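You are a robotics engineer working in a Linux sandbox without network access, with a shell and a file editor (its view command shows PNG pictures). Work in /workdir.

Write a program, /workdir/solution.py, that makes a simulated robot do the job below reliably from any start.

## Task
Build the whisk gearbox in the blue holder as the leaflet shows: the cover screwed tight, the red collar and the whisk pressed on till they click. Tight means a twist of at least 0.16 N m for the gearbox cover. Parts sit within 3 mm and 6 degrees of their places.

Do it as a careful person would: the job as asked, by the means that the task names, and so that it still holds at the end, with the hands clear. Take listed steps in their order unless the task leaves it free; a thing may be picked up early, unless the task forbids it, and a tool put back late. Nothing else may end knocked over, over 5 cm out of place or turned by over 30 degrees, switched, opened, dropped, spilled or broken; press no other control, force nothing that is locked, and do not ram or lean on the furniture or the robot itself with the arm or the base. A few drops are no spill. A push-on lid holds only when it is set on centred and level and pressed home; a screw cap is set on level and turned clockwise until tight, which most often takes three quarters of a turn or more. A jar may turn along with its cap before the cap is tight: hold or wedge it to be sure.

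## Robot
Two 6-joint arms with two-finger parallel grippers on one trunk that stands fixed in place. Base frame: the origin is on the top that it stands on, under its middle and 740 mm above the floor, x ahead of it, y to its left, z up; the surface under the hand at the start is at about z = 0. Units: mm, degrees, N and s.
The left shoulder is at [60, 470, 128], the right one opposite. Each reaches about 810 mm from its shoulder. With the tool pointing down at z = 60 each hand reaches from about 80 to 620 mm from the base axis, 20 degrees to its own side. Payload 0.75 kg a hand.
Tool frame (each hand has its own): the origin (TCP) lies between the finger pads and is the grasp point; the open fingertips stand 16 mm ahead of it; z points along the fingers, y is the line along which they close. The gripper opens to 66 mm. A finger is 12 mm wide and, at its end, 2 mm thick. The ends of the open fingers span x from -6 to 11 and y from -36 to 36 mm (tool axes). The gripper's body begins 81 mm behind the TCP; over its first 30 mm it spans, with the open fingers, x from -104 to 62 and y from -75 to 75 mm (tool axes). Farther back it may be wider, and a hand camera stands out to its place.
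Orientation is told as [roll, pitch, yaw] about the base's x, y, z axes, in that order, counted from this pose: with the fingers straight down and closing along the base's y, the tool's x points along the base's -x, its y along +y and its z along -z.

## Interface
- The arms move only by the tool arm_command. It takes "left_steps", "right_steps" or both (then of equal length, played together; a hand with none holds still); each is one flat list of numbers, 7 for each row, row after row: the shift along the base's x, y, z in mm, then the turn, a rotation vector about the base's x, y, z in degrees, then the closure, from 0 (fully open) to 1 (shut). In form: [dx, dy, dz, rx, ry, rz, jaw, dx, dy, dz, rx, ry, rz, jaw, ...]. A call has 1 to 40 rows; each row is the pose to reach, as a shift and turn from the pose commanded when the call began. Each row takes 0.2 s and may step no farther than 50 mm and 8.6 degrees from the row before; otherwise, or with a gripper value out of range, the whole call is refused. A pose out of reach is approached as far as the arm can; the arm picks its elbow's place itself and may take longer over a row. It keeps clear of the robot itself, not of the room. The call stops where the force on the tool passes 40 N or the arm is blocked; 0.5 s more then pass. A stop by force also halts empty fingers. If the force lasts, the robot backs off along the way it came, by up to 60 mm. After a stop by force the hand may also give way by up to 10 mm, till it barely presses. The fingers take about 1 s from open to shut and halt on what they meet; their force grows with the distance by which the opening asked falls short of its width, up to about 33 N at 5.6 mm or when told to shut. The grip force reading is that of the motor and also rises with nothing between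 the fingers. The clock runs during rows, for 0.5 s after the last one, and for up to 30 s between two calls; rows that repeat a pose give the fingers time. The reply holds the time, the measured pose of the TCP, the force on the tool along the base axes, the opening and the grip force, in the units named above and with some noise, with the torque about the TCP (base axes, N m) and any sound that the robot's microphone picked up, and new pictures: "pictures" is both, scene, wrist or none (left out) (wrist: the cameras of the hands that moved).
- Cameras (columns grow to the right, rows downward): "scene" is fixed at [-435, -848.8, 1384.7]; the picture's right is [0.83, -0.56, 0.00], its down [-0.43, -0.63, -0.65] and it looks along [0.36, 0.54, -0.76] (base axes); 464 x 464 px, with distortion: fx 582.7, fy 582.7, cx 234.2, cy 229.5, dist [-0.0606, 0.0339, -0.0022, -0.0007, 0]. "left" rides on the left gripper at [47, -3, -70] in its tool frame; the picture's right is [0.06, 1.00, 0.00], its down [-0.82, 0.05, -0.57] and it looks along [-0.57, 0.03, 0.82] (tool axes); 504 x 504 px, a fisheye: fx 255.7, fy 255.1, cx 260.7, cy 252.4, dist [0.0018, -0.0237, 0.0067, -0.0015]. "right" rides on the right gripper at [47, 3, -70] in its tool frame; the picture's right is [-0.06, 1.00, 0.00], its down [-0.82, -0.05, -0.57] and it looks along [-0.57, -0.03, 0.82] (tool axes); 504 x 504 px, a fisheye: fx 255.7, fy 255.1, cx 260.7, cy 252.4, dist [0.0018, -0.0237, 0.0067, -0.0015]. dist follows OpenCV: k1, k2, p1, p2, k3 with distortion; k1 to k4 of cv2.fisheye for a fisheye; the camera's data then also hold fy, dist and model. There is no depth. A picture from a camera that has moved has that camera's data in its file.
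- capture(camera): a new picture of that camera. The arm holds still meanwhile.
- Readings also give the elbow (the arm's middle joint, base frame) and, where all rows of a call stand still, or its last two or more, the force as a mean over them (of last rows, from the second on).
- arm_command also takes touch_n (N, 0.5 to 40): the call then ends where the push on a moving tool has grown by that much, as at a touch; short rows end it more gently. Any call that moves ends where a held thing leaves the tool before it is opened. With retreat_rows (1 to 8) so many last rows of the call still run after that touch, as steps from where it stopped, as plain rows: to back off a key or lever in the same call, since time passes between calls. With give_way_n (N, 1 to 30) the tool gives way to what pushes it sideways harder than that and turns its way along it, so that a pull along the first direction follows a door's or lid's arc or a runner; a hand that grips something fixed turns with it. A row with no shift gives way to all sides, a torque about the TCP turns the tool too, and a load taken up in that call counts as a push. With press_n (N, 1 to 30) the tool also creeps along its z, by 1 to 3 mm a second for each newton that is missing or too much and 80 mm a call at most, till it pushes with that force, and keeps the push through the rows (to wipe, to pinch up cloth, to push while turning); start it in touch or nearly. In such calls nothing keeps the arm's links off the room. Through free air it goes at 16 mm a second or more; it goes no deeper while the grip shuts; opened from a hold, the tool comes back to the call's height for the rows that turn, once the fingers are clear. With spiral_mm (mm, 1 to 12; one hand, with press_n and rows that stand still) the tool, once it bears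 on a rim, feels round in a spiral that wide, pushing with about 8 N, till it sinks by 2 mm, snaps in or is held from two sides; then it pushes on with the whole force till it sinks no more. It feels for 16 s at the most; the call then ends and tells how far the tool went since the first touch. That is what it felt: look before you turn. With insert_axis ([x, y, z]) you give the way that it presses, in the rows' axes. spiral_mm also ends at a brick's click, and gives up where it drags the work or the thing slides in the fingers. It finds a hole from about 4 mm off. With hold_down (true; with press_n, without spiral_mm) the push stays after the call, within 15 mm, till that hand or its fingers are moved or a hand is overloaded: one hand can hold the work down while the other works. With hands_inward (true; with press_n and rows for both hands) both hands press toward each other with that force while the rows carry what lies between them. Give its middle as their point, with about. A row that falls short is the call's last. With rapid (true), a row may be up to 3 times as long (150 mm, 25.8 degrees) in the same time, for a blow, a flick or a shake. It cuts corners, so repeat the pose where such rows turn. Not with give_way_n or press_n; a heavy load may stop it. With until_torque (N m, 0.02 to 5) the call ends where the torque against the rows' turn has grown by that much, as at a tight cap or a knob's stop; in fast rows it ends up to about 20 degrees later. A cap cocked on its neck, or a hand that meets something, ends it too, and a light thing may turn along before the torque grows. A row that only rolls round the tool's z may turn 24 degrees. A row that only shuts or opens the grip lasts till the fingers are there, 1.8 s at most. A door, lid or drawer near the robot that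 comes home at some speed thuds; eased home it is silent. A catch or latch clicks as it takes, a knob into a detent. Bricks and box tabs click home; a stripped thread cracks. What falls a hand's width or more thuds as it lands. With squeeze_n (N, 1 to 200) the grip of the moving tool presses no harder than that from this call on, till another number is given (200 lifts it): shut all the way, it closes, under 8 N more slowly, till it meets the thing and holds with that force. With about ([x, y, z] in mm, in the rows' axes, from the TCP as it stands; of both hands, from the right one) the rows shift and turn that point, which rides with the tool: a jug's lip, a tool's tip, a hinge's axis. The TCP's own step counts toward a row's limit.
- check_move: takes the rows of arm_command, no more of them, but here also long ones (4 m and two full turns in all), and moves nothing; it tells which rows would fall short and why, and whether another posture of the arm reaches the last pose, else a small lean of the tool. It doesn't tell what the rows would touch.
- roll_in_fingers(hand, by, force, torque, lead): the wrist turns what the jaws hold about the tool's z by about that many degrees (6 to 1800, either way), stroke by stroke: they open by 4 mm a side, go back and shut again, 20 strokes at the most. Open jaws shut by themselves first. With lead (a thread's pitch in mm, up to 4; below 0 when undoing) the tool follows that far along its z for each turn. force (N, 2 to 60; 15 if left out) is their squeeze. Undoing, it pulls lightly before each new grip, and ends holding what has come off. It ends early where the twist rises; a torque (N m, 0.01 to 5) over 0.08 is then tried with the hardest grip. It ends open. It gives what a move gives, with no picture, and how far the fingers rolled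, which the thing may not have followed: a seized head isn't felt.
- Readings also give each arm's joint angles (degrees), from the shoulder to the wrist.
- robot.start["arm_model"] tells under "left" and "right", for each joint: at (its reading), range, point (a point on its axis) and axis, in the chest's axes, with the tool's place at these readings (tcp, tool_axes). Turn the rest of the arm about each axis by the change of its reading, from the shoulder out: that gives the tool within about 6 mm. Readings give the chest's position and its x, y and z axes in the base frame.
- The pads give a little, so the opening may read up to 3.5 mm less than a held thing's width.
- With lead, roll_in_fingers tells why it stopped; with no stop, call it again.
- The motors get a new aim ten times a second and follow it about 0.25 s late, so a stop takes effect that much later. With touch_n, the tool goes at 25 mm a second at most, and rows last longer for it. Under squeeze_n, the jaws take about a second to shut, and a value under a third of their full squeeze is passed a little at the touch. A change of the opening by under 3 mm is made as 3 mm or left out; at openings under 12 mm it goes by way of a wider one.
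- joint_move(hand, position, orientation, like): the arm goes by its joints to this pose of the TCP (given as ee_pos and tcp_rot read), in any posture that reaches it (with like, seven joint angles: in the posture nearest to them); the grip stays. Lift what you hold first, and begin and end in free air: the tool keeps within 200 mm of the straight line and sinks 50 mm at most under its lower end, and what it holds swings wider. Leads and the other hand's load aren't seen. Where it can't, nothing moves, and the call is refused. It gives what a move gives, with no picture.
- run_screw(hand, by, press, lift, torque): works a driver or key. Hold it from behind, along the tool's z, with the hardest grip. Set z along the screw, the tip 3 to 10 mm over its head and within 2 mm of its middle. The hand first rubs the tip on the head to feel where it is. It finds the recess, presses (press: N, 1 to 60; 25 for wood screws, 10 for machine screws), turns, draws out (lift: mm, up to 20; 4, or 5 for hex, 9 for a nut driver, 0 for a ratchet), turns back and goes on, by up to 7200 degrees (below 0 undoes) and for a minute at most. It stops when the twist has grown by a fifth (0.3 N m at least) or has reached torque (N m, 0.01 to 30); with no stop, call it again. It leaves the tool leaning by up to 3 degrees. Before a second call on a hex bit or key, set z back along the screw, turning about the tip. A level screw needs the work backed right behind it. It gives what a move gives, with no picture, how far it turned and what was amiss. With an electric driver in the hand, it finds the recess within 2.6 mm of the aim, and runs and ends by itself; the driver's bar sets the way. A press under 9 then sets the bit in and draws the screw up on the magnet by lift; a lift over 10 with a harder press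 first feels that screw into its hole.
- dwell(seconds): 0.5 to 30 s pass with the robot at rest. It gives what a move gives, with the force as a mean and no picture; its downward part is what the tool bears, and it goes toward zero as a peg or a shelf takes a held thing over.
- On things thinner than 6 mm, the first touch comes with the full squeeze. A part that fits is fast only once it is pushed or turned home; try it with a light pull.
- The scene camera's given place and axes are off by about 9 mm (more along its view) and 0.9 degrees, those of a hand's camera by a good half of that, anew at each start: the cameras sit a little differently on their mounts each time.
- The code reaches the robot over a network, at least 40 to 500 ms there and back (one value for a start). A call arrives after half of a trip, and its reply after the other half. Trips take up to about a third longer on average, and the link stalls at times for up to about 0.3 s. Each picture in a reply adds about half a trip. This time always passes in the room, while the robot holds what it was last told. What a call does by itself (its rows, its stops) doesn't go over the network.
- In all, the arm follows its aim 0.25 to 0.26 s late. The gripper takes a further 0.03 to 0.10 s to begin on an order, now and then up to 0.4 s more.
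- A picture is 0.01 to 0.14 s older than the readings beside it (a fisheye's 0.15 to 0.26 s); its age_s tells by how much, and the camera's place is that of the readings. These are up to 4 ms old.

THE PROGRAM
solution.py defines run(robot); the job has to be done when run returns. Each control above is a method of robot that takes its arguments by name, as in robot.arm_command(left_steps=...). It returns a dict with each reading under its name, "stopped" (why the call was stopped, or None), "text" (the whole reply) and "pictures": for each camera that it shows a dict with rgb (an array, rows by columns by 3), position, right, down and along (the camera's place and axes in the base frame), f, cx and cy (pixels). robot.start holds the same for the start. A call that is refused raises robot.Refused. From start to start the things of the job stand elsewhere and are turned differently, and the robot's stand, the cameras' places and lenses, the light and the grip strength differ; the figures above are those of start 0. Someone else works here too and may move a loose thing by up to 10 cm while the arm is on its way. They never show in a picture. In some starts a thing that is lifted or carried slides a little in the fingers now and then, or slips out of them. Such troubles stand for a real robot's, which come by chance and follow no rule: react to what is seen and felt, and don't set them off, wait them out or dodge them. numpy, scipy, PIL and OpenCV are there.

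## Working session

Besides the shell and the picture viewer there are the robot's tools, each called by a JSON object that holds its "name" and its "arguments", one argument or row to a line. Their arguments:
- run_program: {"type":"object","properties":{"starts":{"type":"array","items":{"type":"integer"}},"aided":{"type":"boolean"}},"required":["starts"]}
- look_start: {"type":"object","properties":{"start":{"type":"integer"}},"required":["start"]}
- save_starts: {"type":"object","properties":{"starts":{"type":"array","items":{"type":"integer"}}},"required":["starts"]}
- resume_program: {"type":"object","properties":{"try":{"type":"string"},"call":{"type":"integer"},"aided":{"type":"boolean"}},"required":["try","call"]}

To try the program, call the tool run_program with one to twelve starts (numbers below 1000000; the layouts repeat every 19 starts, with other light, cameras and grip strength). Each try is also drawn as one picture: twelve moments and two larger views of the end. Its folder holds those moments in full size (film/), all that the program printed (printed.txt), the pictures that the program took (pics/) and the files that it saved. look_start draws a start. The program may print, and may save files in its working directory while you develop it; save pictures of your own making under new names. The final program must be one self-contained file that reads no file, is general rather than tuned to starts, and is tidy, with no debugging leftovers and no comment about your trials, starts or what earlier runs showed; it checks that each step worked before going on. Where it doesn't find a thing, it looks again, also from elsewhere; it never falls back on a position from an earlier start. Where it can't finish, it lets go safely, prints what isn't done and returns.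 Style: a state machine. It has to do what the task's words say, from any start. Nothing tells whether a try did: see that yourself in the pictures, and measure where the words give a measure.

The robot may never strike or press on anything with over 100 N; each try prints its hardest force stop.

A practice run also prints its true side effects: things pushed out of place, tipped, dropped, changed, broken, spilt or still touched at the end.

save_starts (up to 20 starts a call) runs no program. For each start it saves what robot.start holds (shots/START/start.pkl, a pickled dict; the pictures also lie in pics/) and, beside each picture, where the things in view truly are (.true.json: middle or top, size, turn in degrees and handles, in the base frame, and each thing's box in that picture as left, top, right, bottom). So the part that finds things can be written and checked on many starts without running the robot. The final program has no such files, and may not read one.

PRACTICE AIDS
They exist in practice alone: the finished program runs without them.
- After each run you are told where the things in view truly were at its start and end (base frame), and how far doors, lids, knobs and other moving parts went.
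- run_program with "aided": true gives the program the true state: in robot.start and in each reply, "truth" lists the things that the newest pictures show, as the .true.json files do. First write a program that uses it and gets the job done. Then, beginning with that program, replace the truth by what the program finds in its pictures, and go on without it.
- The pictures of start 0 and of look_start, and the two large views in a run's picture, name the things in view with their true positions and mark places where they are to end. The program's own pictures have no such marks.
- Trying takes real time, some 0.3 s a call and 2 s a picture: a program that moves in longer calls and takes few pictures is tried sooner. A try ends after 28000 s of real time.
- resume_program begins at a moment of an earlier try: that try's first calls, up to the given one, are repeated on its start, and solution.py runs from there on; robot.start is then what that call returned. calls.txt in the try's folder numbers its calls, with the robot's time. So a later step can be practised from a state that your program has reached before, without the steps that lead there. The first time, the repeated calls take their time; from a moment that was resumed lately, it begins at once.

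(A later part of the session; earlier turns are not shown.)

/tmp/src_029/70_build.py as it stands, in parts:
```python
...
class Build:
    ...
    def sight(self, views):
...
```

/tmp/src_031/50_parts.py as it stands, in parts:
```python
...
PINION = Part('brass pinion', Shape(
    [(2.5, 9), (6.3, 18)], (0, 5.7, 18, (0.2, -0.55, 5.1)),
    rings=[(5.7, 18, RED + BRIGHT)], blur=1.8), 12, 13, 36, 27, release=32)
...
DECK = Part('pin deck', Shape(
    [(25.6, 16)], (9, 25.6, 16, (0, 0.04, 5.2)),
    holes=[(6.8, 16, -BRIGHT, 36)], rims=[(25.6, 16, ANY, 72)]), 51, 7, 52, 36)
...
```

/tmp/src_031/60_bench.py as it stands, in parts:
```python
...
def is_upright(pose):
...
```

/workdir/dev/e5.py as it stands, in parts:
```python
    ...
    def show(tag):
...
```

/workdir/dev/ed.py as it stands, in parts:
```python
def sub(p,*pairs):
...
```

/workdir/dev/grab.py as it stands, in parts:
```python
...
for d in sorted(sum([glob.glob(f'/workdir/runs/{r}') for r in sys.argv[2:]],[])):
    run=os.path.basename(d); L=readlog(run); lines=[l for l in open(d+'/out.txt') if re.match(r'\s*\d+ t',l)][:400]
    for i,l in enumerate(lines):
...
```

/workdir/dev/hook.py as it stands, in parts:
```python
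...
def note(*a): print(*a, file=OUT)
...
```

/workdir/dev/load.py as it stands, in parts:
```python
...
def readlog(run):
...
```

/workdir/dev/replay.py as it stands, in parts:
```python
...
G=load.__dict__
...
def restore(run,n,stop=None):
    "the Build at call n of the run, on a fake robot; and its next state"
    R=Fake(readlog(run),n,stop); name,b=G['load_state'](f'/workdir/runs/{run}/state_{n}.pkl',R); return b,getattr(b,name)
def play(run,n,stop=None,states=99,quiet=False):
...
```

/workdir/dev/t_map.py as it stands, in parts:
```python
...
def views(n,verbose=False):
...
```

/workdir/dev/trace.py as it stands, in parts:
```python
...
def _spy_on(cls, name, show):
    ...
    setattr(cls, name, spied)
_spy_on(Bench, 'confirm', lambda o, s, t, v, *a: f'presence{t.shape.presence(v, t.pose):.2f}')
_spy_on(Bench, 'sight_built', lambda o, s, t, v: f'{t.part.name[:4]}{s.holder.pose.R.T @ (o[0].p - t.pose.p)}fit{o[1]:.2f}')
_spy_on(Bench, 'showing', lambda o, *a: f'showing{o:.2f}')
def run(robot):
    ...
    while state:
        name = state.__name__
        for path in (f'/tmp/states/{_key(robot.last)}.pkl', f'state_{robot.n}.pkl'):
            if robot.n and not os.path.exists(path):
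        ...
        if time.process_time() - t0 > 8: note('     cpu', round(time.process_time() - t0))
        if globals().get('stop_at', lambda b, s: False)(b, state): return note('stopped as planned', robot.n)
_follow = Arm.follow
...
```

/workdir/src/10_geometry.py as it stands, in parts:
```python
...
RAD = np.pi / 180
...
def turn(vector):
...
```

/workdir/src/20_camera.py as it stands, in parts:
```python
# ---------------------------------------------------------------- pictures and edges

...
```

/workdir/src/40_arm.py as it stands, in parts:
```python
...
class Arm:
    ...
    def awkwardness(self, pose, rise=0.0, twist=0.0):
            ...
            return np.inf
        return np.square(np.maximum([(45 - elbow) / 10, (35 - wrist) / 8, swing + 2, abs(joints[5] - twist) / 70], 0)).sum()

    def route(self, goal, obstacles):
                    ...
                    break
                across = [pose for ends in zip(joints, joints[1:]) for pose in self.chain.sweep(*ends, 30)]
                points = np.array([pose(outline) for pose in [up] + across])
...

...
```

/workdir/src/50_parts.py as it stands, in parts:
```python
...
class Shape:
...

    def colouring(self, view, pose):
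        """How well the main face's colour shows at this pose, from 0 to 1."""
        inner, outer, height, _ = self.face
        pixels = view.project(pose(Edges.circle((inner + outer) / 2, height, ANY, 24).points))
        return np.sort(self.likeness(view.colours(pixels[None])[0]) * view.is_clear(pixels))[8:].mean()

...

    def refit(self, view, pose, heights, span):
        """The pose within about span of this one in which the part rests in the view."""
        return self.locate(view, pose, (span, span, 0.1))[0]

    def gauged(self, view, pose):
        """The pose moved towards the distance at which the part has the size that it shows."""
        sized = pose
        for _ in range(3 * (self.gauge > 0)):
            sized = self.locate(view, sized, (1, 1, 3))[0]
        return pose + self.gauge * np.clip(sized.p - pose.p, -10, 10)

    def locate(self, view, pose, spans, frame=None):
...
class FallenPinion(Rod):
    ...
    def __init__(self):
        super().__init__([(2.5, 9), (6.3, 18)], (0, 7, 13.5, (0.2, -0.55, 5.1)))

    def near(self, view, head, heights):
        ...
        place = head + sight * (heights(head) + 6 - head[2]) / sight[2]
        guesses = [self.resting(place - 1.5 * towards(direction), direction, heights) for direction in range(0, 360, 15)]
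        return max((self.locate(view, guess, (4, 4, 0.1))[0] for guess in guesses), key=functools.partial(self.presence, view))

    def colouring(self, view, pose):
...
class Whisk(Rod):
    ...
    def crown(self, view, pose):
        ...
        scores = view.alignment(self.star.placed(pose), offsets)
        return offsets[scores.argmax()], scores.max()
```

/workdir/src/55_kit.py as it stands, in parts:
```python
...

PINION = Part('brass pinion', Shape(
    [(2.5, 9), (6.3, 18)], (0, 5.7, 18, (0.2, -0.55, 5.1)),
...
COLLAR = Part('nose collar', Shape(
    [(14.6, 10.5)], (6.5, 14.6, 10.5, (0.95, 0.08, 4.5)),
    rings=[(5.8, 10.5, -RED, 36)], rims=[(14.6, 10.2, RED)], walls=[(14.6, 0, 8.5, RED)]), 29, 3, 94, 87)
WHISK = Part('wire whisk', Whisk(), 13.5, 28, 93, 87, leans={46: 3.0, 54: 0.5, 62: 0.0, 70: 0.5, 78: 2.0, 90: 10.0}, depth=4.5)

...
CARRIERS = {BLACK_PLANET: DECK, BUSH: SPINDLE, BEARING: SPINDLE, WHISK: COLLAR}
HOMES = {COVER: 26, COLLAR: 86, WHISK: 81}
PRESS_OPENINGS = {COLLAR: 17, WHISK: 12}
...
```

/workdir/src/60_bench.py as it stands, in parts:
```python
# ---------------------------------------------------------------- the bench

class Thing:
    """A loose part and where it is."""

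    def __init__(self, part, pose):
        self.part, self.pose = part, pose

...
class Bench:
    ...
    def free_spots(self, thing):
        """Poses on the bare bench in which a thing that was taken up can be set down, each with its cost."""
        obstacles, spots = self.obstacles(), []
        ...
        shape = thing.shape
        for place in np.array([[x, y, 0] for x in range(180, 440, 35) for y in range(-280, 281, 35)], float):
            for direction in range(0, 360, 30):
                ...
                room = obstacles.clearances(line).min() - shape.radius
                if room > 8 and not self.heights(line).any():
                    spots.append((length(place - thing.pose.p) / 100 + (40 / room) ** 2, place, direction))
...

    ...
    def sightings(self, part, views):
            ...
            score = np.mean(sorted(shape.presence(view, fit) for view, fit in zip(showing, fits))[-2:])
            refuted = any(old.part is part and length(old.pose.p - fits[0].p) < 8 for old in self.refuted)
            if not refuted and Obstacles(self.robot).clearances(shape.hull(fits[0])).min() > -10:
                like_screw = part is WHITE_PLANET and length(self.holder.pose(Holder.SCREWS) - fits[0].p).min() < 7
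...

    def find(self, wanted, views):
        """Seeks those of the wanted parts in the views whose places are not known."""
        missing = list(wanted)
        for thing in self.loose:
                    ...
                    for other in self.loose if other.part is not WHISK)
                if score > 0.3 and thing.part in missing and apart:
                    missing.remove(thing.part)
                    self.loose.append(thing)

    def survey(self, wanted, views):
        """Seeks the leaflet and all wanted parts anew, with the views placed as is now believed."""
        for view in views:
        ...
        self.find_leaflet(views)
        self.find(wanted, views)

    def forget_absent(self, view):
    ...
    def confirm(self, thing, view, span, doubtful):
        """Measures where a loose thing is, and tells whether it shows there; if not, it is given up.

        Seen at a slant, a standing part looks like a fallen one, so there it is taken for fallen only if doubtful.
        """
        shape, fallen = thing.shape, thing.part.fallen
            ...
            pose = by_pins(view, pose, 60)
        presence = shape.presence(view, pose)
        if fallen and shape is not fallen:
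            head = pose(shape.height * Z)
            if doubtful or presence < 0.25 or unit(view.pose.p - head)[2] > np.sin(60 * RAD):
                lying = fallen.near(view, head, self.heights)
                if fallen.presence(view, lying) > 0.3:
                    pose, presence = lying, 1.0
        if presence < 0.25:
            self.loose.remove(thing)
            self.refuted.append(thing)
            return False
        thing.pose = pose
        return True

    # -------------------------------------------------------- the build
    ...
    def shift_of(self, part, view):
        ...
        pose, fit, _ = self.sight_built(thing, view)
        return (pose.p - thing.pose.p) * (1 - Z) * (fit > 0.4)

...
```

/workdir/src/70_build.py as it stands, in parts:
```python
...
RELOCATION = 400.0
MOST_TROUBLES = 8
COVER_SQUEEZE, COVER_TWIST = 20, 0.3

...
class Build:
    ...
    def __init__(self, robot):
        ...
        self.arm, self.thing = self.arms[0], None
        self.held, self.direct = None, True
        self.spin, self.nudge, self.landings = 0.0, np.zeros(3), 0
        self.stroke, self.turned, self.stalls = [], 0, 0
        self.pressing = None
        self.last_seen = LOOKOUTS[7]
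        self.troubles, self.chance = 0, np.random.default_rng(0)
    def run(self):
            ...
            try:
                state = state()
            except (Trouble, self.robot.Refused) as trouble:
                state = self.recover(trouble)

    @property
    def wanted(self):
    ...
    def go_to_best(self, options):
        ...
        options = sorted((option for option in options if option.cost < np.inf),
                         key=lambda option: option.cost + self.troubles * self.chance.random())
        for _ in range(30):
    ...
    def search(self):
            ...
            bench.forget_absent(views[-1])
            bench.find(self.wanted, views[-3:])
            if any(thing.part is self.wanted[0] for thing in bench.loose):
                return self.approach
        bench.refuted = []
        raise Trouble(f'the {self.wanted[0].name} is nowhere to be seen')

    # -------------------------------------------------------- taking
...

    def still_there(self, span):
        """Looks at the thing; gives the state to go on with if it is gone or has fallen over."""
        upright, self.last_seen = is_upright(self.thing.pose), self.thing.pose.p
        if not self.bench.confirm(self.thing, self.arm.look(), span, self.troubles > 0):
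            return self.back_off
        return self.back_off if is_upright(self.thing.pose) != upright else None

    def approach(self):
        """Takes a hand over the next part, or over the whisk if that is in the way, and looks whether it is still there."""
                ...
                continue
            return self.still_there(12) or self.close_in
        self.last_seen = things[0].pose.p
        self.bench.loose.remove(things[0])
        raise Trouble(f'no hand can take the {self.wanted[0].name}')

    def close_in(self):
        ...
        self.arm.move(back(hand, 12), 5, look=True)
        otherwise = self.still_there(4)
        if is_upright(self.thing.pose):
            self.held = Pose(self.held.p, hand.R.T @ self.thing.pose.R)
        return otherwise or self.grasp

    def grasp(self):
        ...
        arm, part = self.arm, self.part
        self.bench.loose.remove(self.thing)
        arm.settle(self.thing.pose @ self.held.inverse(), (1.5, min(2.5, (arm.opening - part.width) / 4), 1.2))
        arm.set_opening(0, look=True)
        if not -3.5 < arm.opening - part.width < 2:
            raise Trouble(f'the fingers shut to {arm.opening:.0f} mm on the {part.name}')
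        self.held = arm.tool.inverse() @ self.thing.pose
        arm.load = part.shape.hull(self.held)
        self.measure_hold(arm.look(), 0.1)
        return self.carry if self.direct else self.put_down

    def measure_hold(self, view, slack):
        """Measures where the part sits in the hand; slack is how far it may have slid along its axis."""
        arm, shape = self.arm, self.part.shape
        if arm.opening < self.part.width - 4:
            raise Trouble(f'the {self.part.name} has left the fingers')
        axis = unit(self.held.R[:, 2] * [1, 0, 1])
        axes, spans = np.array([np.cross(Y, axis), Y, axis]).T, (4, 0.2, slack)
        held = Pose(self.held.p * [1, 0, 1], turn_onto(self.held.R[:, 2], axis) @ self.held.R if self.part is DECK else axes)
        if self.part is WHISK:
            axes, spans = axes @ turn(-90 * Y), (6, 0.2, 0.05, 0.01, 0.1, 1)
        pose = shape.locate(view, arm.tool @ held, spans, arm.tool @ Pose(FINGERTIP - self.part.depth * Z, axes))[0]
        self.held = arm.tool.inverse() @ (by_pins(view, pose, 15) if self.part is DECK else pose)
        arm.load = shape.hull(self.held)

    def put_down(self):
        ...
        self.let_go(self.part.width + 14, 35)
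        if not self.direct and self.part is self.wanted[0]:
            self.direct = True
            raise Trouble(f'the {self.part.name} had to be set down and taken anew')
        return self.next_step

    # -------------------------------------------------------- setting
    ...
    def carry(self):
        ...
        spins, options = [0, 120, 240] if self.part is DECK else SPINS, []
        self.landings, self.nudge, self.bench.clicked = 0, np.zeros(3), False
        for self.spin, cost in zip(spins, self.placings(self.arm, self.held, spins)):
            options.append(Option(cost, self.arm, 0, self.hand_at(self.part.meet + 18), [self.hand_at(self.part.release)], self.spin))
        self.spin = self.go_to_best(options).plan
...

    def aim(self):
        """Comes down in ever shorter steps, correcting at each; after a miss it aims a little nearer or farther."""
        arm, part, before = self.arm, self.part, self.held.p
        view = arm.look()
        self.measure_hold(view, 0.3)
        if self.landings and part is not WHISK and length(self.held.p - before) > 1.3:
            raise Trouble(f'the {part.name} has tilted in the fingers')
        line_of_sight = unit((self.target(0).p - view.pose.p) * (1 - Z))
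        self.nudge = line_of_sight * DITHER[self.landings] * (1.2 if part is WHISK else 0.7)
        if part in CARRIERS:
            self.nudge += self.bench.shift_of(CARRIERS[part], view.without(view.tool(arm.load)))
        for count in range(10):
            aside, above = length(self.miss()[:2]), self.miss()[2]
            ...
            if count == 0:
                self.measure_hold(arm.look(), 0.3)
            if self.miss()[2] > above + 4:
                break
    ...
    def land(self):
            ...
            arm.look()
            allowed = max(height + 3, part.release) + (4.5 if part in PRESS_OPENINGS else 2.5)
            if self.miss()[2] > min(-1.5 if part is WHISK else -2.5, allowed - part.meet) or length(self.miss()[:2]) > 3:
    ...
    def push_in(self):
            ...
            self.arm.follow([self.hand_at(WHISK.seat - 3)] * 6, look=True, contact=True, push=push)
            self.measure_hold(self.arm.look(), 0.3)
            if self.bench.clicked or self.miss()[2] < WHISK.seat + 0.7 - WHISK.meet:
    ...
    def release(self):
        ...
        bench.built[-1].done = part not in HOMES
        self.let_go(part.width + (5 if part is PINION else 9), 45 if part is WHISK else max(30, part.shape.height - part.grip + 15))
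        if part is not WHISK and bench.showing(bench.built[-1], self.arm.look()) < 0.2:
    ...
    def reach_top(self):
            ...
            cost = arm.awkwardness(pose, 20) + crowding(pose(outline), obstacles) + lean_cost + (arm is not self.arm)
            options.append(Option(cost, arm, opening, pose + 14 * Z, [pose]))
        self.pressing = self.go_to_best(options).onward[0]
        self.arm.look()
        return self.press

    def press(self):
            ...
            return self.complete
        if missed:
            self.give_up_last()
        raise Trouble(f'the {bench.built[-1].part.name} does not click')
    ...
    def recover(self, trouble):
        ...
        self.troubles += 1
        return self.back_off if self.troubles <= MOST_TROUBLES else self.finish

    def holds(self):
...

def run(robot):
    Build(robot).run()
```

```bash
cd /workdir/dev; python - <<'E'
from ed import sub
sub('src/50_parts.py',
("""        return pose + self.gauge * np.clip(sized.p - pose.p, -10, 10)
""","""        distance = min(length(sized.p - pose.p), 12)
        return pose + unit(sized.p - pose.p) * (self.gauge * distance + 0.5 * max(0, distance - 3))
"""),
("""        \"\"\"The pose moved towards the distance at which the part has the size that it shows.\"\"\"
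""","""        \"\"\"The pose moved towards the distance that the part's size tells; a large difference is trusted more.\"\"\"
"""),
("""    def refit(self, view, pose, heights, span):
        \"\"\"The pose within""","""    def boldest(self, view, pose):
        \"\"\"How well the best of its long edges shows at this pose, from 0 to 1.\"\"\"
        groups = [edges for edges in self.groups(pose, view.pose.p, True) if len(edges) > 15]
        return max((view.contrast(edges, np.zeros((1, 3)))[0] for edges in groups), default=0.0)

    def refit(self, view, pose, heights, span):
        \"\"\"The pose within"""),
("""        super().__init__([(2.5, 9), (6.3, 18)], (0, 7, 13.5, (0.2, -0.55, 5.1)))
""","""        super().__init__([(2.5, 9), (6.3, 18)], (0, 5.7, 18, (0.2, -0.55, 5.1)), rings=[(6.0, 18, RED + BRIGHT)])

    def is_head_on(self, pose, eye):
        \"\"\"Whether the eye sees little else than the head's face.\"\"\"
        return unit(eye - pose(self.height * Z)) @ pose.R[:, 2] > np.cos(42 * RAD)

    def groups(self, pose, eye, rough):
        return (Shape if self.is_head_on(pose, eye) else Rod).groups(self, pose, eye, rough)

    def refit(self, view, pose, heights, span):
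        return (Shape if self.is_head_on(pose, view.pose.p) else Rod).refit(self, view, pose, heights, span)
"""),
("""        guesses = [self.resting(place - 1.5 * towards(direction), direction, heights) for direction in range(0, 360, 15)]
""","""        guesses = [self.resting(place - 1.5 * towards(direction), direction, heights) for direction in range(0, 360, 15)]
        guesses = [guess for guess in guesses if not self.is_head_on(guess + 12 * guess.R[:, 2] * -1, view.pose.p)]
"""),
("""    def colouring(self, view, pose):
        head, shaft =""","""    def colouring(self, view, pose):
        if self.is_head_on(pose, view.pose.p):
            return super().colouring(view, pose)
        head, shaft ="""))
sub('src/50_parts.py',("""        guesses = [guess for guess in guesses if not self.is_head_on(guess + 12 * guess.R[:, 2] * -1, view.pose.p)]
        return max((self.locate(view, guess, (4, 4, 0.1))[0] for guess in guesses), key=functools.partial(self.presence, view))
""","""        fits = (self.locate(view, guess, (4, 4, 0.1))[0] for guess in guesses)
        return max((fit for fit in fits if not self.is_head_on(fit, view.pose.p)), key=functools.partial(self.presence, view))
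"""),
("""\"\"\"The pose in which it shows best with its head near the line of sight through this point.\"\"\"""","""\"\"\"The pose in which its side shows best, with its head near the line of sight through this point.\"\"\""""))
sub('src/55_kit.py',
("""    [(14.6, 10.5)], (6.5, 14.6, 10.5, (0.95, 0.08, 4.5)),
    rings=[(5.8, 10.5, -RED, 36)], rims=[(14.6, 10.2, RED)], walls=[(14.6, 0, 8.5, RED)]), 29, 3, 94, 87)
""","""    [(15, 10.5)], (6.5, 14.6, 10.5, (0.95, 0.08, 4.5)),
    rings=[(5.8, 10.5, -RED, 36)], rims=[(14.8, 10.2, RED)], walls=[(15.1, 0, 8.5, RED)]), 29, 3, 94, 87,
    seated=dict(rims=[(15, 10.2, RED)], walls=[(15.2, 0.5, 8.5, RED, 20)]))
"""),
("leans={46: 3.0, 54: 0.5, 62: 0.0, 70: 0.5, 78: 2.0, 90: 10.0}","leans={46: 2.0, 54: 0.3, 62: 0.0, 70: 0.8, 78: 6.0, 90: 15.0}"),
("""HOMES = {""","""SLACKS = {COVER: 10, COLLAR: 4.5, WHISK: 4.5}
HOMES = {"""))
sub('src/55_kit.py',("(15.2, 0.5, 8.5, RED, 20)","(15.2, 0.5, 8.5, RED)"))
sub('src/40_arm.py',
("""        return np.square(np.maximum([(45 - elbow) / 10, (35 - wrist) / 8, swing + 2, abs(joints[5] - twist) / 70], 0)).sum()
""","""        strains = [(45 - elbow) / 10, (35 - wrist) / 8, (joints[4] - 104) / 6, swing + 2, abs(joints[5] - twist) / 70]
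        return np.square(np.maximum(strains, 0)).sum()
"""),
("""                across = [pose for ends""","""                joints[0] = np.clip(joints[0], *(self.chain.limits + self.eye.bias(joints[0])[:, None] + [4, -4]).T)
                up = self.chain.forward(joints[0])
                across = [pose for ends"""))
sub('src/60_bench.py',
("""# ---------------------------------------------------------------- the bench

""","""# ---------------------------------------------------------------- the bench

# How well a part must show to be sure of it, to be worth a closer look, and to be confirmed from close by.
SURE, LIKELY, CONFIRMED = 0.45, 0.3, 0.25


"""),
("""        \"\"\"Poses on the bare bench in which""","""        \"\"\"Poses on the bench or in a tray in which"""),
("for x in range(180, 440, 35)","for x in range(110, 440, 35)"),
("if room > 8 and not self.heights(line).any():","if room > 8 and np.ptp(self.heights(line)) == 0:"),
("""            refuted = any(old.part is part and length(old.pose.p - fits[0].p) < 8 for old in self.refuted)
            if not refuted and Obstacles""","""            refutals = sum(old.part is part and length(old.pose.p - fits[0].p) < 8 for old in self.refuted)
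            if refutals <= (score > SURE) and Obstacles"""),
("""    def find(self, wanted, views):
        \"\"\"Seeks those of the wanted parts in the views whose places are not known.\"\"\"
""","""    def find(self, wanted, views, least):
        \"\"\"Seeks those of the wanted parts in the views whose places are not known; tells if the first one's now is.\"\"\"
"""),
("if score > 0.3 and thing.part","if score > least and thing.part"),
("""                    self.loose.append(thing)

""","""                    self.loose.append(thing)
        return any(thing.part is wanted[0] for thing in self.loose)

"""),
("        self.find(wanted, views)\n","        self.find(wanted, views, LIKELY)\n"),
("""and tells whether it shows there; if not, it is given up.
""","""and tells whether it shows there.
"""),
("        presence = shape.presence(view, pose)\n        if fallen","        presence = max(shape.presence(view, pose), LIKELY * shape.boldest(view, pose))\n        if fallen"),
("presence < 0.25 or unit","presence < CONFIRMED or unit"),
("fallen.presence(view, lying) > 0.3:","fallen.presence(view, lying) > LIKELY:"),
("""        if presence < 0.25:
            self.loose.remove(thing)
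            self.refuted.append(thing)
            return False
        thing.pose = pose
        return True
""","""        if presence > CONFIRMED:
            thing.pose = shape.gauged(view, pose) if is_upright(pose) else pose
        return presence > CONFIRMED

    def refute(self, thing):
        \"\"\"Gives up a loose thing; what was seen there will be less readily taken for it again.\"\"\"
        self.loose.remove(thing)
        self.refuted.append(thing)
"""),
("""        \"\"\"How far a built part, which has some play, sits beside its place.\"\"\"""","""        \"\"\"How far a built part, which has some play, sits beside its place; None if it does not show well.\"\"\""""),
("return (pose.p - thing.pose.p) * (1 - Z) * (fit > 0.4)","return (pose.p - thing.pose.p) * (1 - Z) if fit > 0.4 else None"))
E
grep -n "def hand_at" -B3 ../src/70_build.py | head
```

```text
258-
259-    # -------------------------------------------------------- setting
260-
261:    def hand_at(self, height):
```

```bash
cd /workdir/dev; python - <<'E'
from ed import sub
sub('src/70_build.py',
("MOST_TROUBLES = 8\n","MOST_TROUBLES = 14\n"),
("        self.pressing = None\n","        self.pressing, self.standing = None, False\n"),
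("option.cost + self.troubles * self.chance.random())","option.cost + 2 * self.troubles * self.chance.random())"),
("""            bench.find(self.wanted, views[-3:])
            if any(thing.part is self.wanted[0] for thing in bench.loose):
                return self.approach
        bench.refuted = []
        raise Trouble(f'the {self.wanted[0].name} is nowhere to be seen')
""","""            if bench.find(self.wanted, views[-3:], SURE):
                return self.approach
        if not bench.find(self.wanted, views, LIKELY):
            bench.refuted = []
        self.troubles += 3
        raise Trouble(f'the {self.wanted[0].name} is not clearly to be seen anywhere')
"""),
("""    def still_there(self, span):
        \"\"\"Looks at the thing; gives the state to go on with if it is gone or has fallen over.\"\"\"
        upright, self.last_seen = is_upright(self.thing.pose), self.thing.pose.p
        if not self.bench.confirm(self.thing, self.arm.look(), span, self.troubles > 0):
            return self.back_off
        return self.back_off if is_upright(self.thing.pose) != upright else None
""","""    def still_there(self, span):
        \"\"\"Looks at the thing, and tells whether it shows within about span of where it was.\"\"\"
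        upright, self.last_seen = is_upright(self.thing.pose), self.thing.pose.p
        shows = self.bench.confirm(self.thing, self.arm.look(), span, self.troubles > 0)
        if is_upright(self.thing.pose) != upright:
            raise Trouble(f'the {self.part.name} lies on its side')
        return shows
"""),
("""            return self.still_there(12) or self.close_in
        self.last_seen = things[0].pose.p
        self.bench.loose.remove(things[0])
""","""            if self.still_there(12):
                return self.close_in
            self.bench.refute(self.thing)
            raise Trouble(f'the {self.part.name} is not where it was seen')
        self.last_seen = things[0].pose.p
        self.bench.refute(things[0])
"""),
("""        otherwise = self.still_there(4)
""","""        self.still_there(4)
"""),
("        return otherwise or self.grasp\n","        return self.grasp\n"),
("        self.measure_hold(arm.look(), 0.1)\n","        self.measure_hold(arm.look(), anew=True)\n"),
("""    def measure_hold(self, view, slack):
        \"\"\"Measures where the part sits in the hand; slack is how far it may have slid along its axis.\"\"\"
        arm, shape = self.arm, self.part.shape
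        if arm.opening < self.part.width - 4:
            raise Trouble(f'the {self.part.name} has left the fingers')
        axis = unit(self.held.R[:, 2] * [1, 0, 1])
        axes, spans = np.array([np.cross(Y, axis), Y, axis]).T, (4, 0.2, slack)
        held = Pose(self.held.p * [1, 0, 1], turn_onto(self.held.R[:, 2], axis) @ self.held.R if self.part is DECK else axes)
        if self.part is WHISK:
            axes, spans = axes @ turn(-90 * Y), (6, 0.2, 0.05, 0.01, 0.1, 1)
        pose = shape.locate(view, arm.tool @ held, spans, arm.tool @ Pose(FINGERTIP - self.part.depth * Z, axes))[0]
        self.held = arm.tool.inverse() @ (by_pins(view, pose, 15) if self.part is DECK else pose)
        arm.load = shape.hull(self.held)
""","""    def measure_hold(self, view, anew=False):
        \"\"\"Measures where the part sits in the hand; unless anew, it is where it was or has slid down its axis.\"\"\"
        arm, part, shape = self.arm, self.part, self.part.shape
        if arm.opening < part.width - 4:
            raise Trouble(f'the {part.name} has left the fingers')
        axis = unit(self.held.R[:, 2] * [1, 0, 1])
        across = Pose(FINGERTIP - part.depth * Z, np.array([np.cross(Y, axis), Y, axis]).T)
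        along = Pose(across.p, across.R @ turn(-90 * Y))
        held = Pose(self.held.p * [1, 0, 1], turn_onto(self.held.R[:, 2], axis) @ self.held.R if part is DECK else across.R)

        def locate(slide, frame, *spans):
            return shape.locate(view, arm.tool @ (held + -slide * axis), spans, arm.tool @ frame)[0]

        if part is WHISK:
            pose = locate(0, along, 7, 0.2, 0.05, 0.01, 0.1, 1)
        else:
            pose = locate(0, across, 4 if anew else 1, 0.2, 0.1)
            slid = pose if anew else locate(5.5, along, 3.5, 0.2, 0.1)
            pose = shape.gauged(view, slid if shape.presence(view, slid) > shape.presence(view, pose) + 0.1 else pose)
        self.held = arm.tool.inverse() @ (by_pins(view, pose, 15) if part is DECK else pose)
        arm.load = shape.hull(self.held)
"""),
("""        if not self.direct and self.part is self.wanted[0]:
            self.direct = True
            raise Trouble(f'the {self.part.name} had to be set down and taken anew')
        return self.next_step
""","""        self.troubles += not self.direct
        return self.next_step
"""),
("""        for self.spin, cost in zip(spins, self.placings(self.arm, self.held, spins)):
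""","""        costs = [self.placings(self.arm, self.held + -lift * self.held.R[:, 2], spins) + 200 * lift for lift in (0, 2, 5)]
        for self.spin, cost in zip(spins, np.min(costs, 0)):
"""),
("""    def aim(self):
        \"\"\"Comes down in ever shorter steps, correcting at each; after a miss it aims a little nearer or farther.\"\"\"
        arm, part, before = self.arm, self.part, self.held.p
        view = arm.look()
        self.measure_hold(view, 0.3)
        if self.landings and part is not WHISK and length(self.held.p - before) > 1.3:
            raise Trouble(f'the {part.name} has tilted in the fingers')
        line_of_sight = unit((self.target(0).p - view.pose.p) * (1 - Z))
        self.nudge = line_of_sight * DITHER[self.landings] * (1.2 if part is WHISK else 0.7)
        if part in CARRIERS:
            self.nudge += self.bench.shift_of(CARRIERS[part], view.without(view.tool(arm.load)))
        for count""","""    def sight(self, anew=False):
        \"\"\"Measures the part and what it goes onto; after a miss the aim is set a little nearer or farther.\"\"\"
        view = self.arm.look()
        self.measure_hold(view, anew)
        if self.part in CARRIERS:
            shift = self.bench.shift_of(CARRIERS[self.part], view.without(view.tool(self.arm.load)))
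            self.shift = self.shift if shift is None else shift
        line_of_sight = unit((self.target(0).p - view.pose.p) * (1 - Z))
        self.nudge = self.shift + line_of_sight * DITHER[self.landings] * (1.3 if self.part is WHISK else 0.7)

    def aim(self):
        \"\"\"Comes down in ever shorter steps, correcting at each.\"\"\"
        arm, part, before = self.arm, self.part, self.held.p
        self.sight(anew=self.landings > 0)
        if self.landings and part is not WHISK and length(np.cross(self.held.p - before, self.held.R[:, 2])) > 1.5:
            raise Trouble(f'the {part.name} has tilted in the fingers')
        for count"""),
("                self.measure_hold(arm.look(), 0.3)\n","                self.sight()\n"),
("self.spin, self.nudge, self.landings = 0.0, np.zeros(3), 0","self.spin, self.shift, self.nudge, self.landings = 0.0, np.zeros(3), np.zeros(3), 0"),
("self.landings, self.nudge, self.bench.clicked = 0, np.zeros(3), False","self.shift, self.nudge, self.landings, self.bench.clicked = np.zeros(3), np.zeros(3), 0, False"),
("allowed = max(height + 3, part.release) + (4.5 if part in PRESS_OPENINGS else 2.5)","allowed = max(height + 3.5, part.release + SLACKS.get(part, 2.5))"),
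("self.measure_hold(self.arm.look(), 0.3)","self.measure_hold(self.arm.look())"),
("(5 if part is PINION else 9)","(4.5 if part is PINION else 9)"),
("""            options.append(Option(cost, arm, opening, pose + 14 * Z, [pose]))
        self.pressing = self.go_to_best(options).onward[0]
        self.arm.look()
        return self.press
""","""            options.append(Option(cost, arm, opening, pose + 22 * Z, [pose]))
        self.pressing = self.go_to_best(options).onward[0]
        view = self.arm.look()
        crown = thing.shape.crown(view, thing.pose) if thing.part is WHISK else None
        self.standing = crown is not None
        self.pressing += crown if self.standing else 0
        return self.press
"""),
("        if missed:\n","        if missed and not self.standing:\n"),
)
sub('src/50_parts.py',
("""where it would if it stood so, and how well it shows there.\"\"\"""","""where it would if it stood so; None if it does not show.\"\"\""""),
("return offsets[scores.argmax()], scores.max()","return offsets[scores.argmax()] if scores.max() > 0.27 else None"))
sub('dev/trace.py',
("        if globals().get('stop_at'","        if (robot.n > 800 or time.time() - T0 > 4200) and state and state.__name__ != 'finish': note('WATCHDOG'); state = b.finish\n        if globals().get('stop_at'"),
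("def run(robot):\n","def run(robot):\n    T0 = time.time()\n"),
("_spy_on(Bench, 'showing',","_spy_on(Whisk, 'crown', lambda o, *a: f'crown{o}')\n_spy_on(Bench, 'showing',"),
("f'presence{t.shape.presence(v, t.pose):.2f}')","f'presence{t.shape.presence(v, t.pose):.2f}{\"\" if o else \" NO\"}')"))
E
./build.sh trace y1; grep -n "def sightings" -A28 ../src/60_bench.py | head -5
```

```text
2106 solution.py
116:    def sightings(self, part, views):
117-        """Poses in which a part of this kind shows in the views, each with how well it shows."""
118-        shape, found = part.shape, []
119-        poses = shape.candidates(views, self.heights, self.obstacles(self.block) if part is WHISK else self.obstacles())
120-        if part is WHISK:
```

```bash
cd /workdir/dev; python - <<'E'
from ed import sub
sub('src/70_build.py',
("""            try:
                state = state()
            except (Trouble, self.robot.Refused) as trouble:
                state = self.recover(trouble)
""","""            try:
                state = state() if self.troubles <= MOST_TROUBLES else self.finish()
            except (Trouble, self.robot.Refused) as trouble:
                state = self.recover(trouble)
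"""),
("""        \"\"\"Counts the trouble against the present step, and gives up when there were too many.\"\"\"""","""        \"\"\"Counts the trouble against the present step.\"\"\""""),
("        return self.back_off if self.troubles <= MOST_TROUBLES else self.finish\n","        return self.back_off\n"),
("self.held, self.direct = None, True","self.held, self.direct, self.doubtful = None, True, False"),
("span, self.troubles > 0)\n        if is_upright(self.thing.pose) != upright:\n","span, self.doubtful)\n        if is_upright(self.thing.pose) != upright:\n            self.doubtful = False\n"),
("        self.bench.loose.remove(self.thing)\n        arm.settle","        self.bench.loose.remove(self.thing)\n        self.doubtful = is_upright(self.thing.pose)\n        arm.settle"),
("        self.held = arm.tool.inverse() @ self.thing.pose\n","        self.held, self.doubtful = arm.tool.inverse() @ self.thing.pose, False\n"),
)
sub('src/60_bench.py',
("""        Seen at a slant, a standing part looks like a fallen one, so there it is taken for fallen only if doubtful.
""","""        Seen at a slant, a standing part looks like one that fell away from the camera; it is taken for that only if doubtful.
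"""),
("""            head = pose(shape.height * Z)
            if doubtful or presence < CONFIRMED or unit(view.pose.p - head)[2] > np.sin(60 * RAD):
                lying = fallen.near(view, head, self.heights)
                if fallen.presence(view, lying) > LIKELY:
                    pose, presence = lying, 1.0
""","""            head = pose(shape.height * Z)
            lying, sight = fallen.near(view, head, self.heights), unit(head - view.pose.p)
            alike = sight[2] > -np.sin(60 * RAD) and abs(wrap(heading(lying.R[:, 2]) - heading(sight))) < 40
            if fallen.presence(view, lying) > LIKELY and (doubtful or presence < CONFIRMED or not alike):
                pose, presence = lying, 1.0
"""))
sub('dev/trace.py',("        name = state.__name__\n","        if b.troubles > MOST_TROUBLES: state = b.finish\n        name = state.__name__\n"))
sub('dev/replay.py',("; return b,getattr(b,name)","; b.__dict__={**dict(shift=np.zeros(3),standing=False,doubtful=False),**b.__dict__}; return b,getattr(b,name)"))
E
cat > /tmp/t.py <<'E'
import sys; sys.path.insert(0,'/workdir/dev')
from replay import *
import re,time
F=PINION.fallen
for d in sorted(glob.glob('/workdir/runs/03[12]_*')):
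    run=os.path.basename(d); L=readlog(run); lines=[l for l in open(d+'/out.txt') if re.match(r'\s*\d+ t',l)]; k=0
    for a,l in zip(lines,lines[1:]):
        if 'brass pinion' in l and 'presence' in l and k<7:
            n,m=int(a.split()[0]),int(l.split()[0]); k+=1
            try: b,_=restore(run,n)
            except Exception as e: print(run,'skip',repr(e)[:40]); break
            r=L[m][2]; side=l.split('pinion')[1].split()[0]; arm=b.arms[side=='r']
            if not r.get('pictures'): continue
            th=[t for t in b.bench.loose if t.part is PINION]
            if not th: continue
            th=th[0]; arm.read(r); v=arm.look(); up=is_upright(th.pose); sh=th.shape; o=''
            if up:
                p=sh.refit(v,th.pose,b.bench.heights,12); head=p(18*Z); t0=time.time(); ly=F.near(v,head,b.bench.heights); s=unit(head-v.pose.p)
                o='up %.2f elev %.0f lying %.2f rel %.0f'%(sh.presence(v,p),-np.degrees(np.arcsin(s[2])),F.presence(v,ly),wrap(heading(ly.R[:,2])-heading(s)))
            else: o='was lying headon %d'%F.is_head_on(th.pose,v.pose.p)
            ok=b.bench.confirm(th,v,12,False); G['SEEN'].clear()
            print(run,m,o,'->',ok,'up' if is_upright(th.pose) else 'LYING',th.pose(9*Z),'%.2f'%th.shape.presence(v,th.pose),re.search(r'TRUE.*tilt\d+',l).group() if 'TRUE' in l else '')
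E
python /tmp/t.py
```

```text
031_start1 22 up 0.49 elev 73 lying 0.05 rel 54 -> True up [ 417.6 -208.8    8.4] 0.49 TRUE[413, -211, 9] z0 tilt0
031_start1 25 up 0.42 elev 77 lying 0.03 rel 25 -> True up [ 416.6 -208.3    9.9] 0.42 TRUE[412, -211, 10] z0 tilt1
031_start11 23 up 0.03 elev 75 lying 0.01 rel -163 -> False up [103.  -10.7   9. ] 0.01 TRUE[84, -61, 6] z-2 tilt90
031_start11 27 up 0.68 elev 69 lying 0.63 rel 96 -> True LYING [ 76.6 -62.    6.3] 0.63 TRUE[84, -61, 6] z-2 tilt90
031_start11 34 up 0.68 elev 72 lying 0.43 rel 115 -> True LYING [ 77.1 -62.9   6.3] 0.43 TRUE[84, -61, 6] z-2 tilt90
031_start11 38 up 0.61 elev 70 lying 0.64 rel 101 -> True LYING [ 76.6 -62.2   6.3] 0.64 TRUE[84, -61, 6] z-2 tilt90
031_start11 45 up 0.53 elev 72 lying 0.58 rel 98 -> True LYING [ 75.8 -61.7   6.3] 0.58 TRUE[82, -60, 6] z-1 tilt90
031_start11 49 up 0.62 elev 70 lying 0.53 rel 114 -> True LYING [ 75.1 -61.9   6.3] 0.53 TRUE[82, -60, 6] z-1 tilt90
031_start11 56 up 0.47 elev 71 lying 0.53 rel 94 -> True LYING [ 75.9 -61.7   6.3] 0.53 TRUE[83, -60, 6] z-1 tilt90
031_start17 24 up 0.80 elev 75 lying 0.09 rel 91 -> True up [ -4.2 230.1   9. ] 0.80 TRUE[-4, 233, 9] z0 tilt0
031_start17 28 up 0.57 elev 79 lying 0.10 rel -42 -> True up [ -3.8 231.    9.4] 0.54 TRUE[-4, 233, 9] z0 tilt1
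031_start2 22 up 0.90 elev 69 lying 0.12 rel -5 -> True up [ 160.4 -148.     9.7] 0.90 TRUE[162, -147, 9] z0 tilt0
031_start2 25 up 0.76 elev 74 lying 0.20 rel 32 -> True up [ 160.8 -147.7    9.8] 0.76 TRUE[162, -147, 9] z0 tilt1
031_start3 22 up 0.76 elev 72 lying 0.13 rel -109 -> True up [314.9 -47.4   8.6] 0.76 TRUE[322, -48, 9] z0 tilt0
031_start3 25 up 0.60 elev 80 lying 0.19 rel -123 -> True up [314.8 -48.7   8.6] 0.60 TRUE[322, -49, 9] z0 tilt4
031_start4 22 up 0.61 elev 84 lying 0.10 rel 5 -> True up [221.3 -58.6   9.9] 0.61 TRUE[225, -57, 9] z0 tilt0
031_start4 30 up 0.67 elev 88 lying 0.26 rel -5 -> True up [221.5 -58.3   7.4] 0.67 TRUE[225, -57, 9] z0 tilt0
032_start10 24 up 0.13 elev 29 lying 0.03 rel -113 -> False up [446.6 162.    9. ] 0.03 TRUE[461, 227, 6] z-2 tilt90
032_start10 29 up 0.73 elev 74 lying 0.29 rel -151 -> True up [461.8 237.4  15.1] 0.68 TRUE[461, 227, 6] z-2 tilt90
032_start10 30 up 0.54 elev 76 lying 0.61 rel -161 -> True LYING [459.1 229.2   6.3] 0.61 TRUE[461, 227, 6] z-2 tilt90
032_start10 35 was lying headon 1 -> True LYING [463.8 243.4   6.2] 0.32 TRUE[461, 227, 6] z-2 tilt90
032_start10 41 up 0.45 elev 75 lying 0.31 rel -167 -> True LYING [460.8 229.5   6.3] 0.31 TRUE[461, 227, 6] z-2 tilt90
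032_start10 45 was lying headon 1 -> True LYING [463.4 244.1   6.2] 0.35 TRUE[461, 227, 6] z-2 tilt90
032_start10 51 up 0.48 elev 74 lying 0.48 rel -163 -> True LYING [461.4 229.4   6.3] 0.48 TRUE[461, 227, 6] z-2 tilt90
032_start11 42 up 0.87 elev 70 lying 0.11 rel 10 -> True up [101.6  -6.8   9.3] 0.87 TRUE[108, -7, 9] z0 tilt0
032_start11 43 up 0.80 elev 75 lying 0.09 rel -56 -> True up [101.6  -6.8   9.4] 0.80 TRUE[108, -7, 9] z0 tilt0
032_start12 24 up 0.88 elev 73 lying 0.14 rel 23 -> True up [419.9 266.5  14.1] 0.88 TRUE[425, 264, 9] z0 tilt0
032_start12 25 up 0.85 elev 74 lying 0.12 rel 30 -> True up [419.8 266.9  13.4] 0.86 TRUE[425, 264, 9] z0 tilt0
032_start12 52 up 0.33 elev 27 lying 0.08 rel 101 -> True up [ 252.3 -123.7   13.9] 0.33 TRUE[240, 58, 42] z34 tilt90
032_start12 53 up 0.32 elev 25 lying 0.11 rel 147 -> True up [ 251.4 -125.8   13.7] 0.31 TRUE[240, 58, 42] z34 tilt90
032_start12 78 up 0.26 elev 69 lying 0.06 rel 123 -> True up [221.9 239.3  21.5] 0.33 TRUE[240, 58, 42] z34 tilt90
032_start12 85 up 0.30 elev 28 lying 0.08 rel -123 -> True up [ 240.6 -118.6   14.1] 0.30 TRUE[240, 58, 42] z34 tilt90
032_start12 86 up 0.32 elev 25 lying 0.08 rel 117 -> True up [ 246.7 -122.4   14.4] 0.30 TRUE[240, 58, 42] z34 tilt90
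032_start13 24 up 0.72 elev 70 lying 0.07 rel 68 -> True up [444.6 -14.9   9.8] 0.72 TRUE[444, -14, 9] z0 tilt0
032_start13 25 up 0.65 elev 74 lying 0.05 rel -8 -> True up [444.5 -14.8  10.2] 0.65 TRUE[444, -14, 9] z0 tilt0
032_start14 30 up 0.67 elev 72 lying 0.22 rel 104 -> True up [173.9  12.6  14.5] 0.67 TRUE[179, 13, 15] z6 tilt0
032_start14 31 up 0.67 elev 75 lying 0.33 rel 107 -> True LYING [168.2   9.8  12.3] 0.33 TRUE[179, 13, 15] z6 tilt0
032_start14 37 up 0.67 elev 73 lying 0.23 rel 104 -> True up [174.3  12.4  14.2] 0.68 TRUE[179, 13, 15] z6 tilt0
032_start14 38 up 0.67 elev 76 lying 0.27 rel 106 -> True up [174.4  12.2  13.4] 0.68 TRUE[179, 13, 15] z6 tilt0
032_start15 22 up 0.91 elev 45 lying 0.15 rel 0 -> True up [139.3 -38.6   8.8] 0.91 TRUE[143, -38, 9] z0 tilt0
032_start15 23 up 0.83 elev 40 lying 0.12 rel 0 -> True up [139.  -38.4   8.2] 0.83 TRUE[143, -38, 9] z0 tilt0
032_start15 36 up 0.68 elev 71 lying 0.03 rel 64 -> True up [388.   -3.    6.4] 0.68 TRUE[394, -2, 9] z0 tilt0
032_start15 37 up 0.65 elev 75 lying 0.04 rel 21 -> True up [388.   -3.7   6.2] 0.65 TRUE[394, -2, 9] z0 tilt0
032_start15 48 up 0.67 elev 72 lying 0.04 rel 66 -> True up [388.1  -3.6   7.2] 0.67 TRUE[394, -2, 9] z0 tilt0
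032_start15 49 up 0.68 elev 76 lying 0.05 rel 80 -> True up [387.7  -4.6   5.2] 0.68 TRUE[394, -2, 9] z0 tilt0
032_start15 59 up 0.81 elev 70 lying 0.08 rel 176 -> True up [391.5  -2.1   8.7] 0.81 TRUE[394, -2, 9] z0 tilt0
032_start17 24 up 0.80 elev 75 lying 0.11 rel 31 -> True up [ -4.1 229.8   9.1] 0.80 TRUE[-4, 233, 9] z0 tilt0
032_start17 25 up 0.77 elev 77 lying 0.10 rel 33 -> True up [ -3.7 229.9   9.2] 0.77 TRUE[-4, 233, 9] z0 tilt0
032_start2 22 up 0.90 elev 69 lying 0.13 rel -5 -> True up [ 160.4 -148.1    9.7] 0.90 TRUE[162, -147, 9] z0 tilt0
032_start2 23 up 0.88 elev 72 lying 0.08 rel 65 -> True up [ 160.3 -147.9    9.5] 0.88 TRUE[162, -147, 9] z0 tilt0
032_start4 35 up 0.68 elev 76 lying 0.28 rel -105 -> True up [222.6 -60.2   4.6] 0.73 TRUE[225, -57, 9] z0 tilt0
032_start4 36 up 0.70 elev 75 lying 0.25 rel -108 -> True up [222.5 -60.2   4.9] 0.76 TRUE[225, -57, 9] z0 tilt0
032_start4 51 up 0.75 elev 59 lying 0.06 rel 110 -> True up [221.9 -60.    8.6] 0.75 TRUE[225, -57, 9] z0 tilt0
032_start4 52 up 0.78 elev 56 lying 0.03 rel 95 -> True up [221.8 -60.    8.6] 0.79 TRUE[225, -57, 9] z0 tilt0
032_start4 63 up 0.80 elev 69 lying 0.08 rel -40 -> True up [ 179.  -105.2    8.9] 0.80 TRUE[182, -103, 9] z0 tilt0
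032_start4 64 up 0.74 elev 73 lying 0.08 rel -160 -> True up [ 179.5 -105.1    9.1] 0.74 TRUE[182, -103, 9] z0 tilt0
032_start6 24 up 0.90 elev 71 lying 0.11 rel 69 -> True up [372.3 264.8  10.8] 0.90 TRUE[377, 267, 9] z0 tilt0
032_start6 25 up 0.89 elev 73 lying 0.09 rel 94 -> True up [372.3 264.9   9.7] 0.89 TRUE[377, 267, 9] z0 tilt0
032_start7 24 up 0.73 elev 72 lying 0.28 rel -149 -> True up [290.8  61.1   7.9] 0.74 TRUE[298, 62, 9] z0 tilt0
032_start7 25 up 0.69 elev 75 lying 0.27 rel -144 -> True up [291.   61.2   7.8] 0.72 TRUE[298, 62, 9] z0 tilt0
032_start8 22 up 0.90 elev 68 lying 0.11 rel 25 -> True up [123.1 -83.7   8.6] 0.90 TRUE[123, -81, 9] z0 tilt0
032_start8 23 up 0.89 elev 71 lying 0.08 rel -19 -> True up [123.6 -83.9   9. ] 0.89 TRUE[123, -81, 9] z0 tilt0
```

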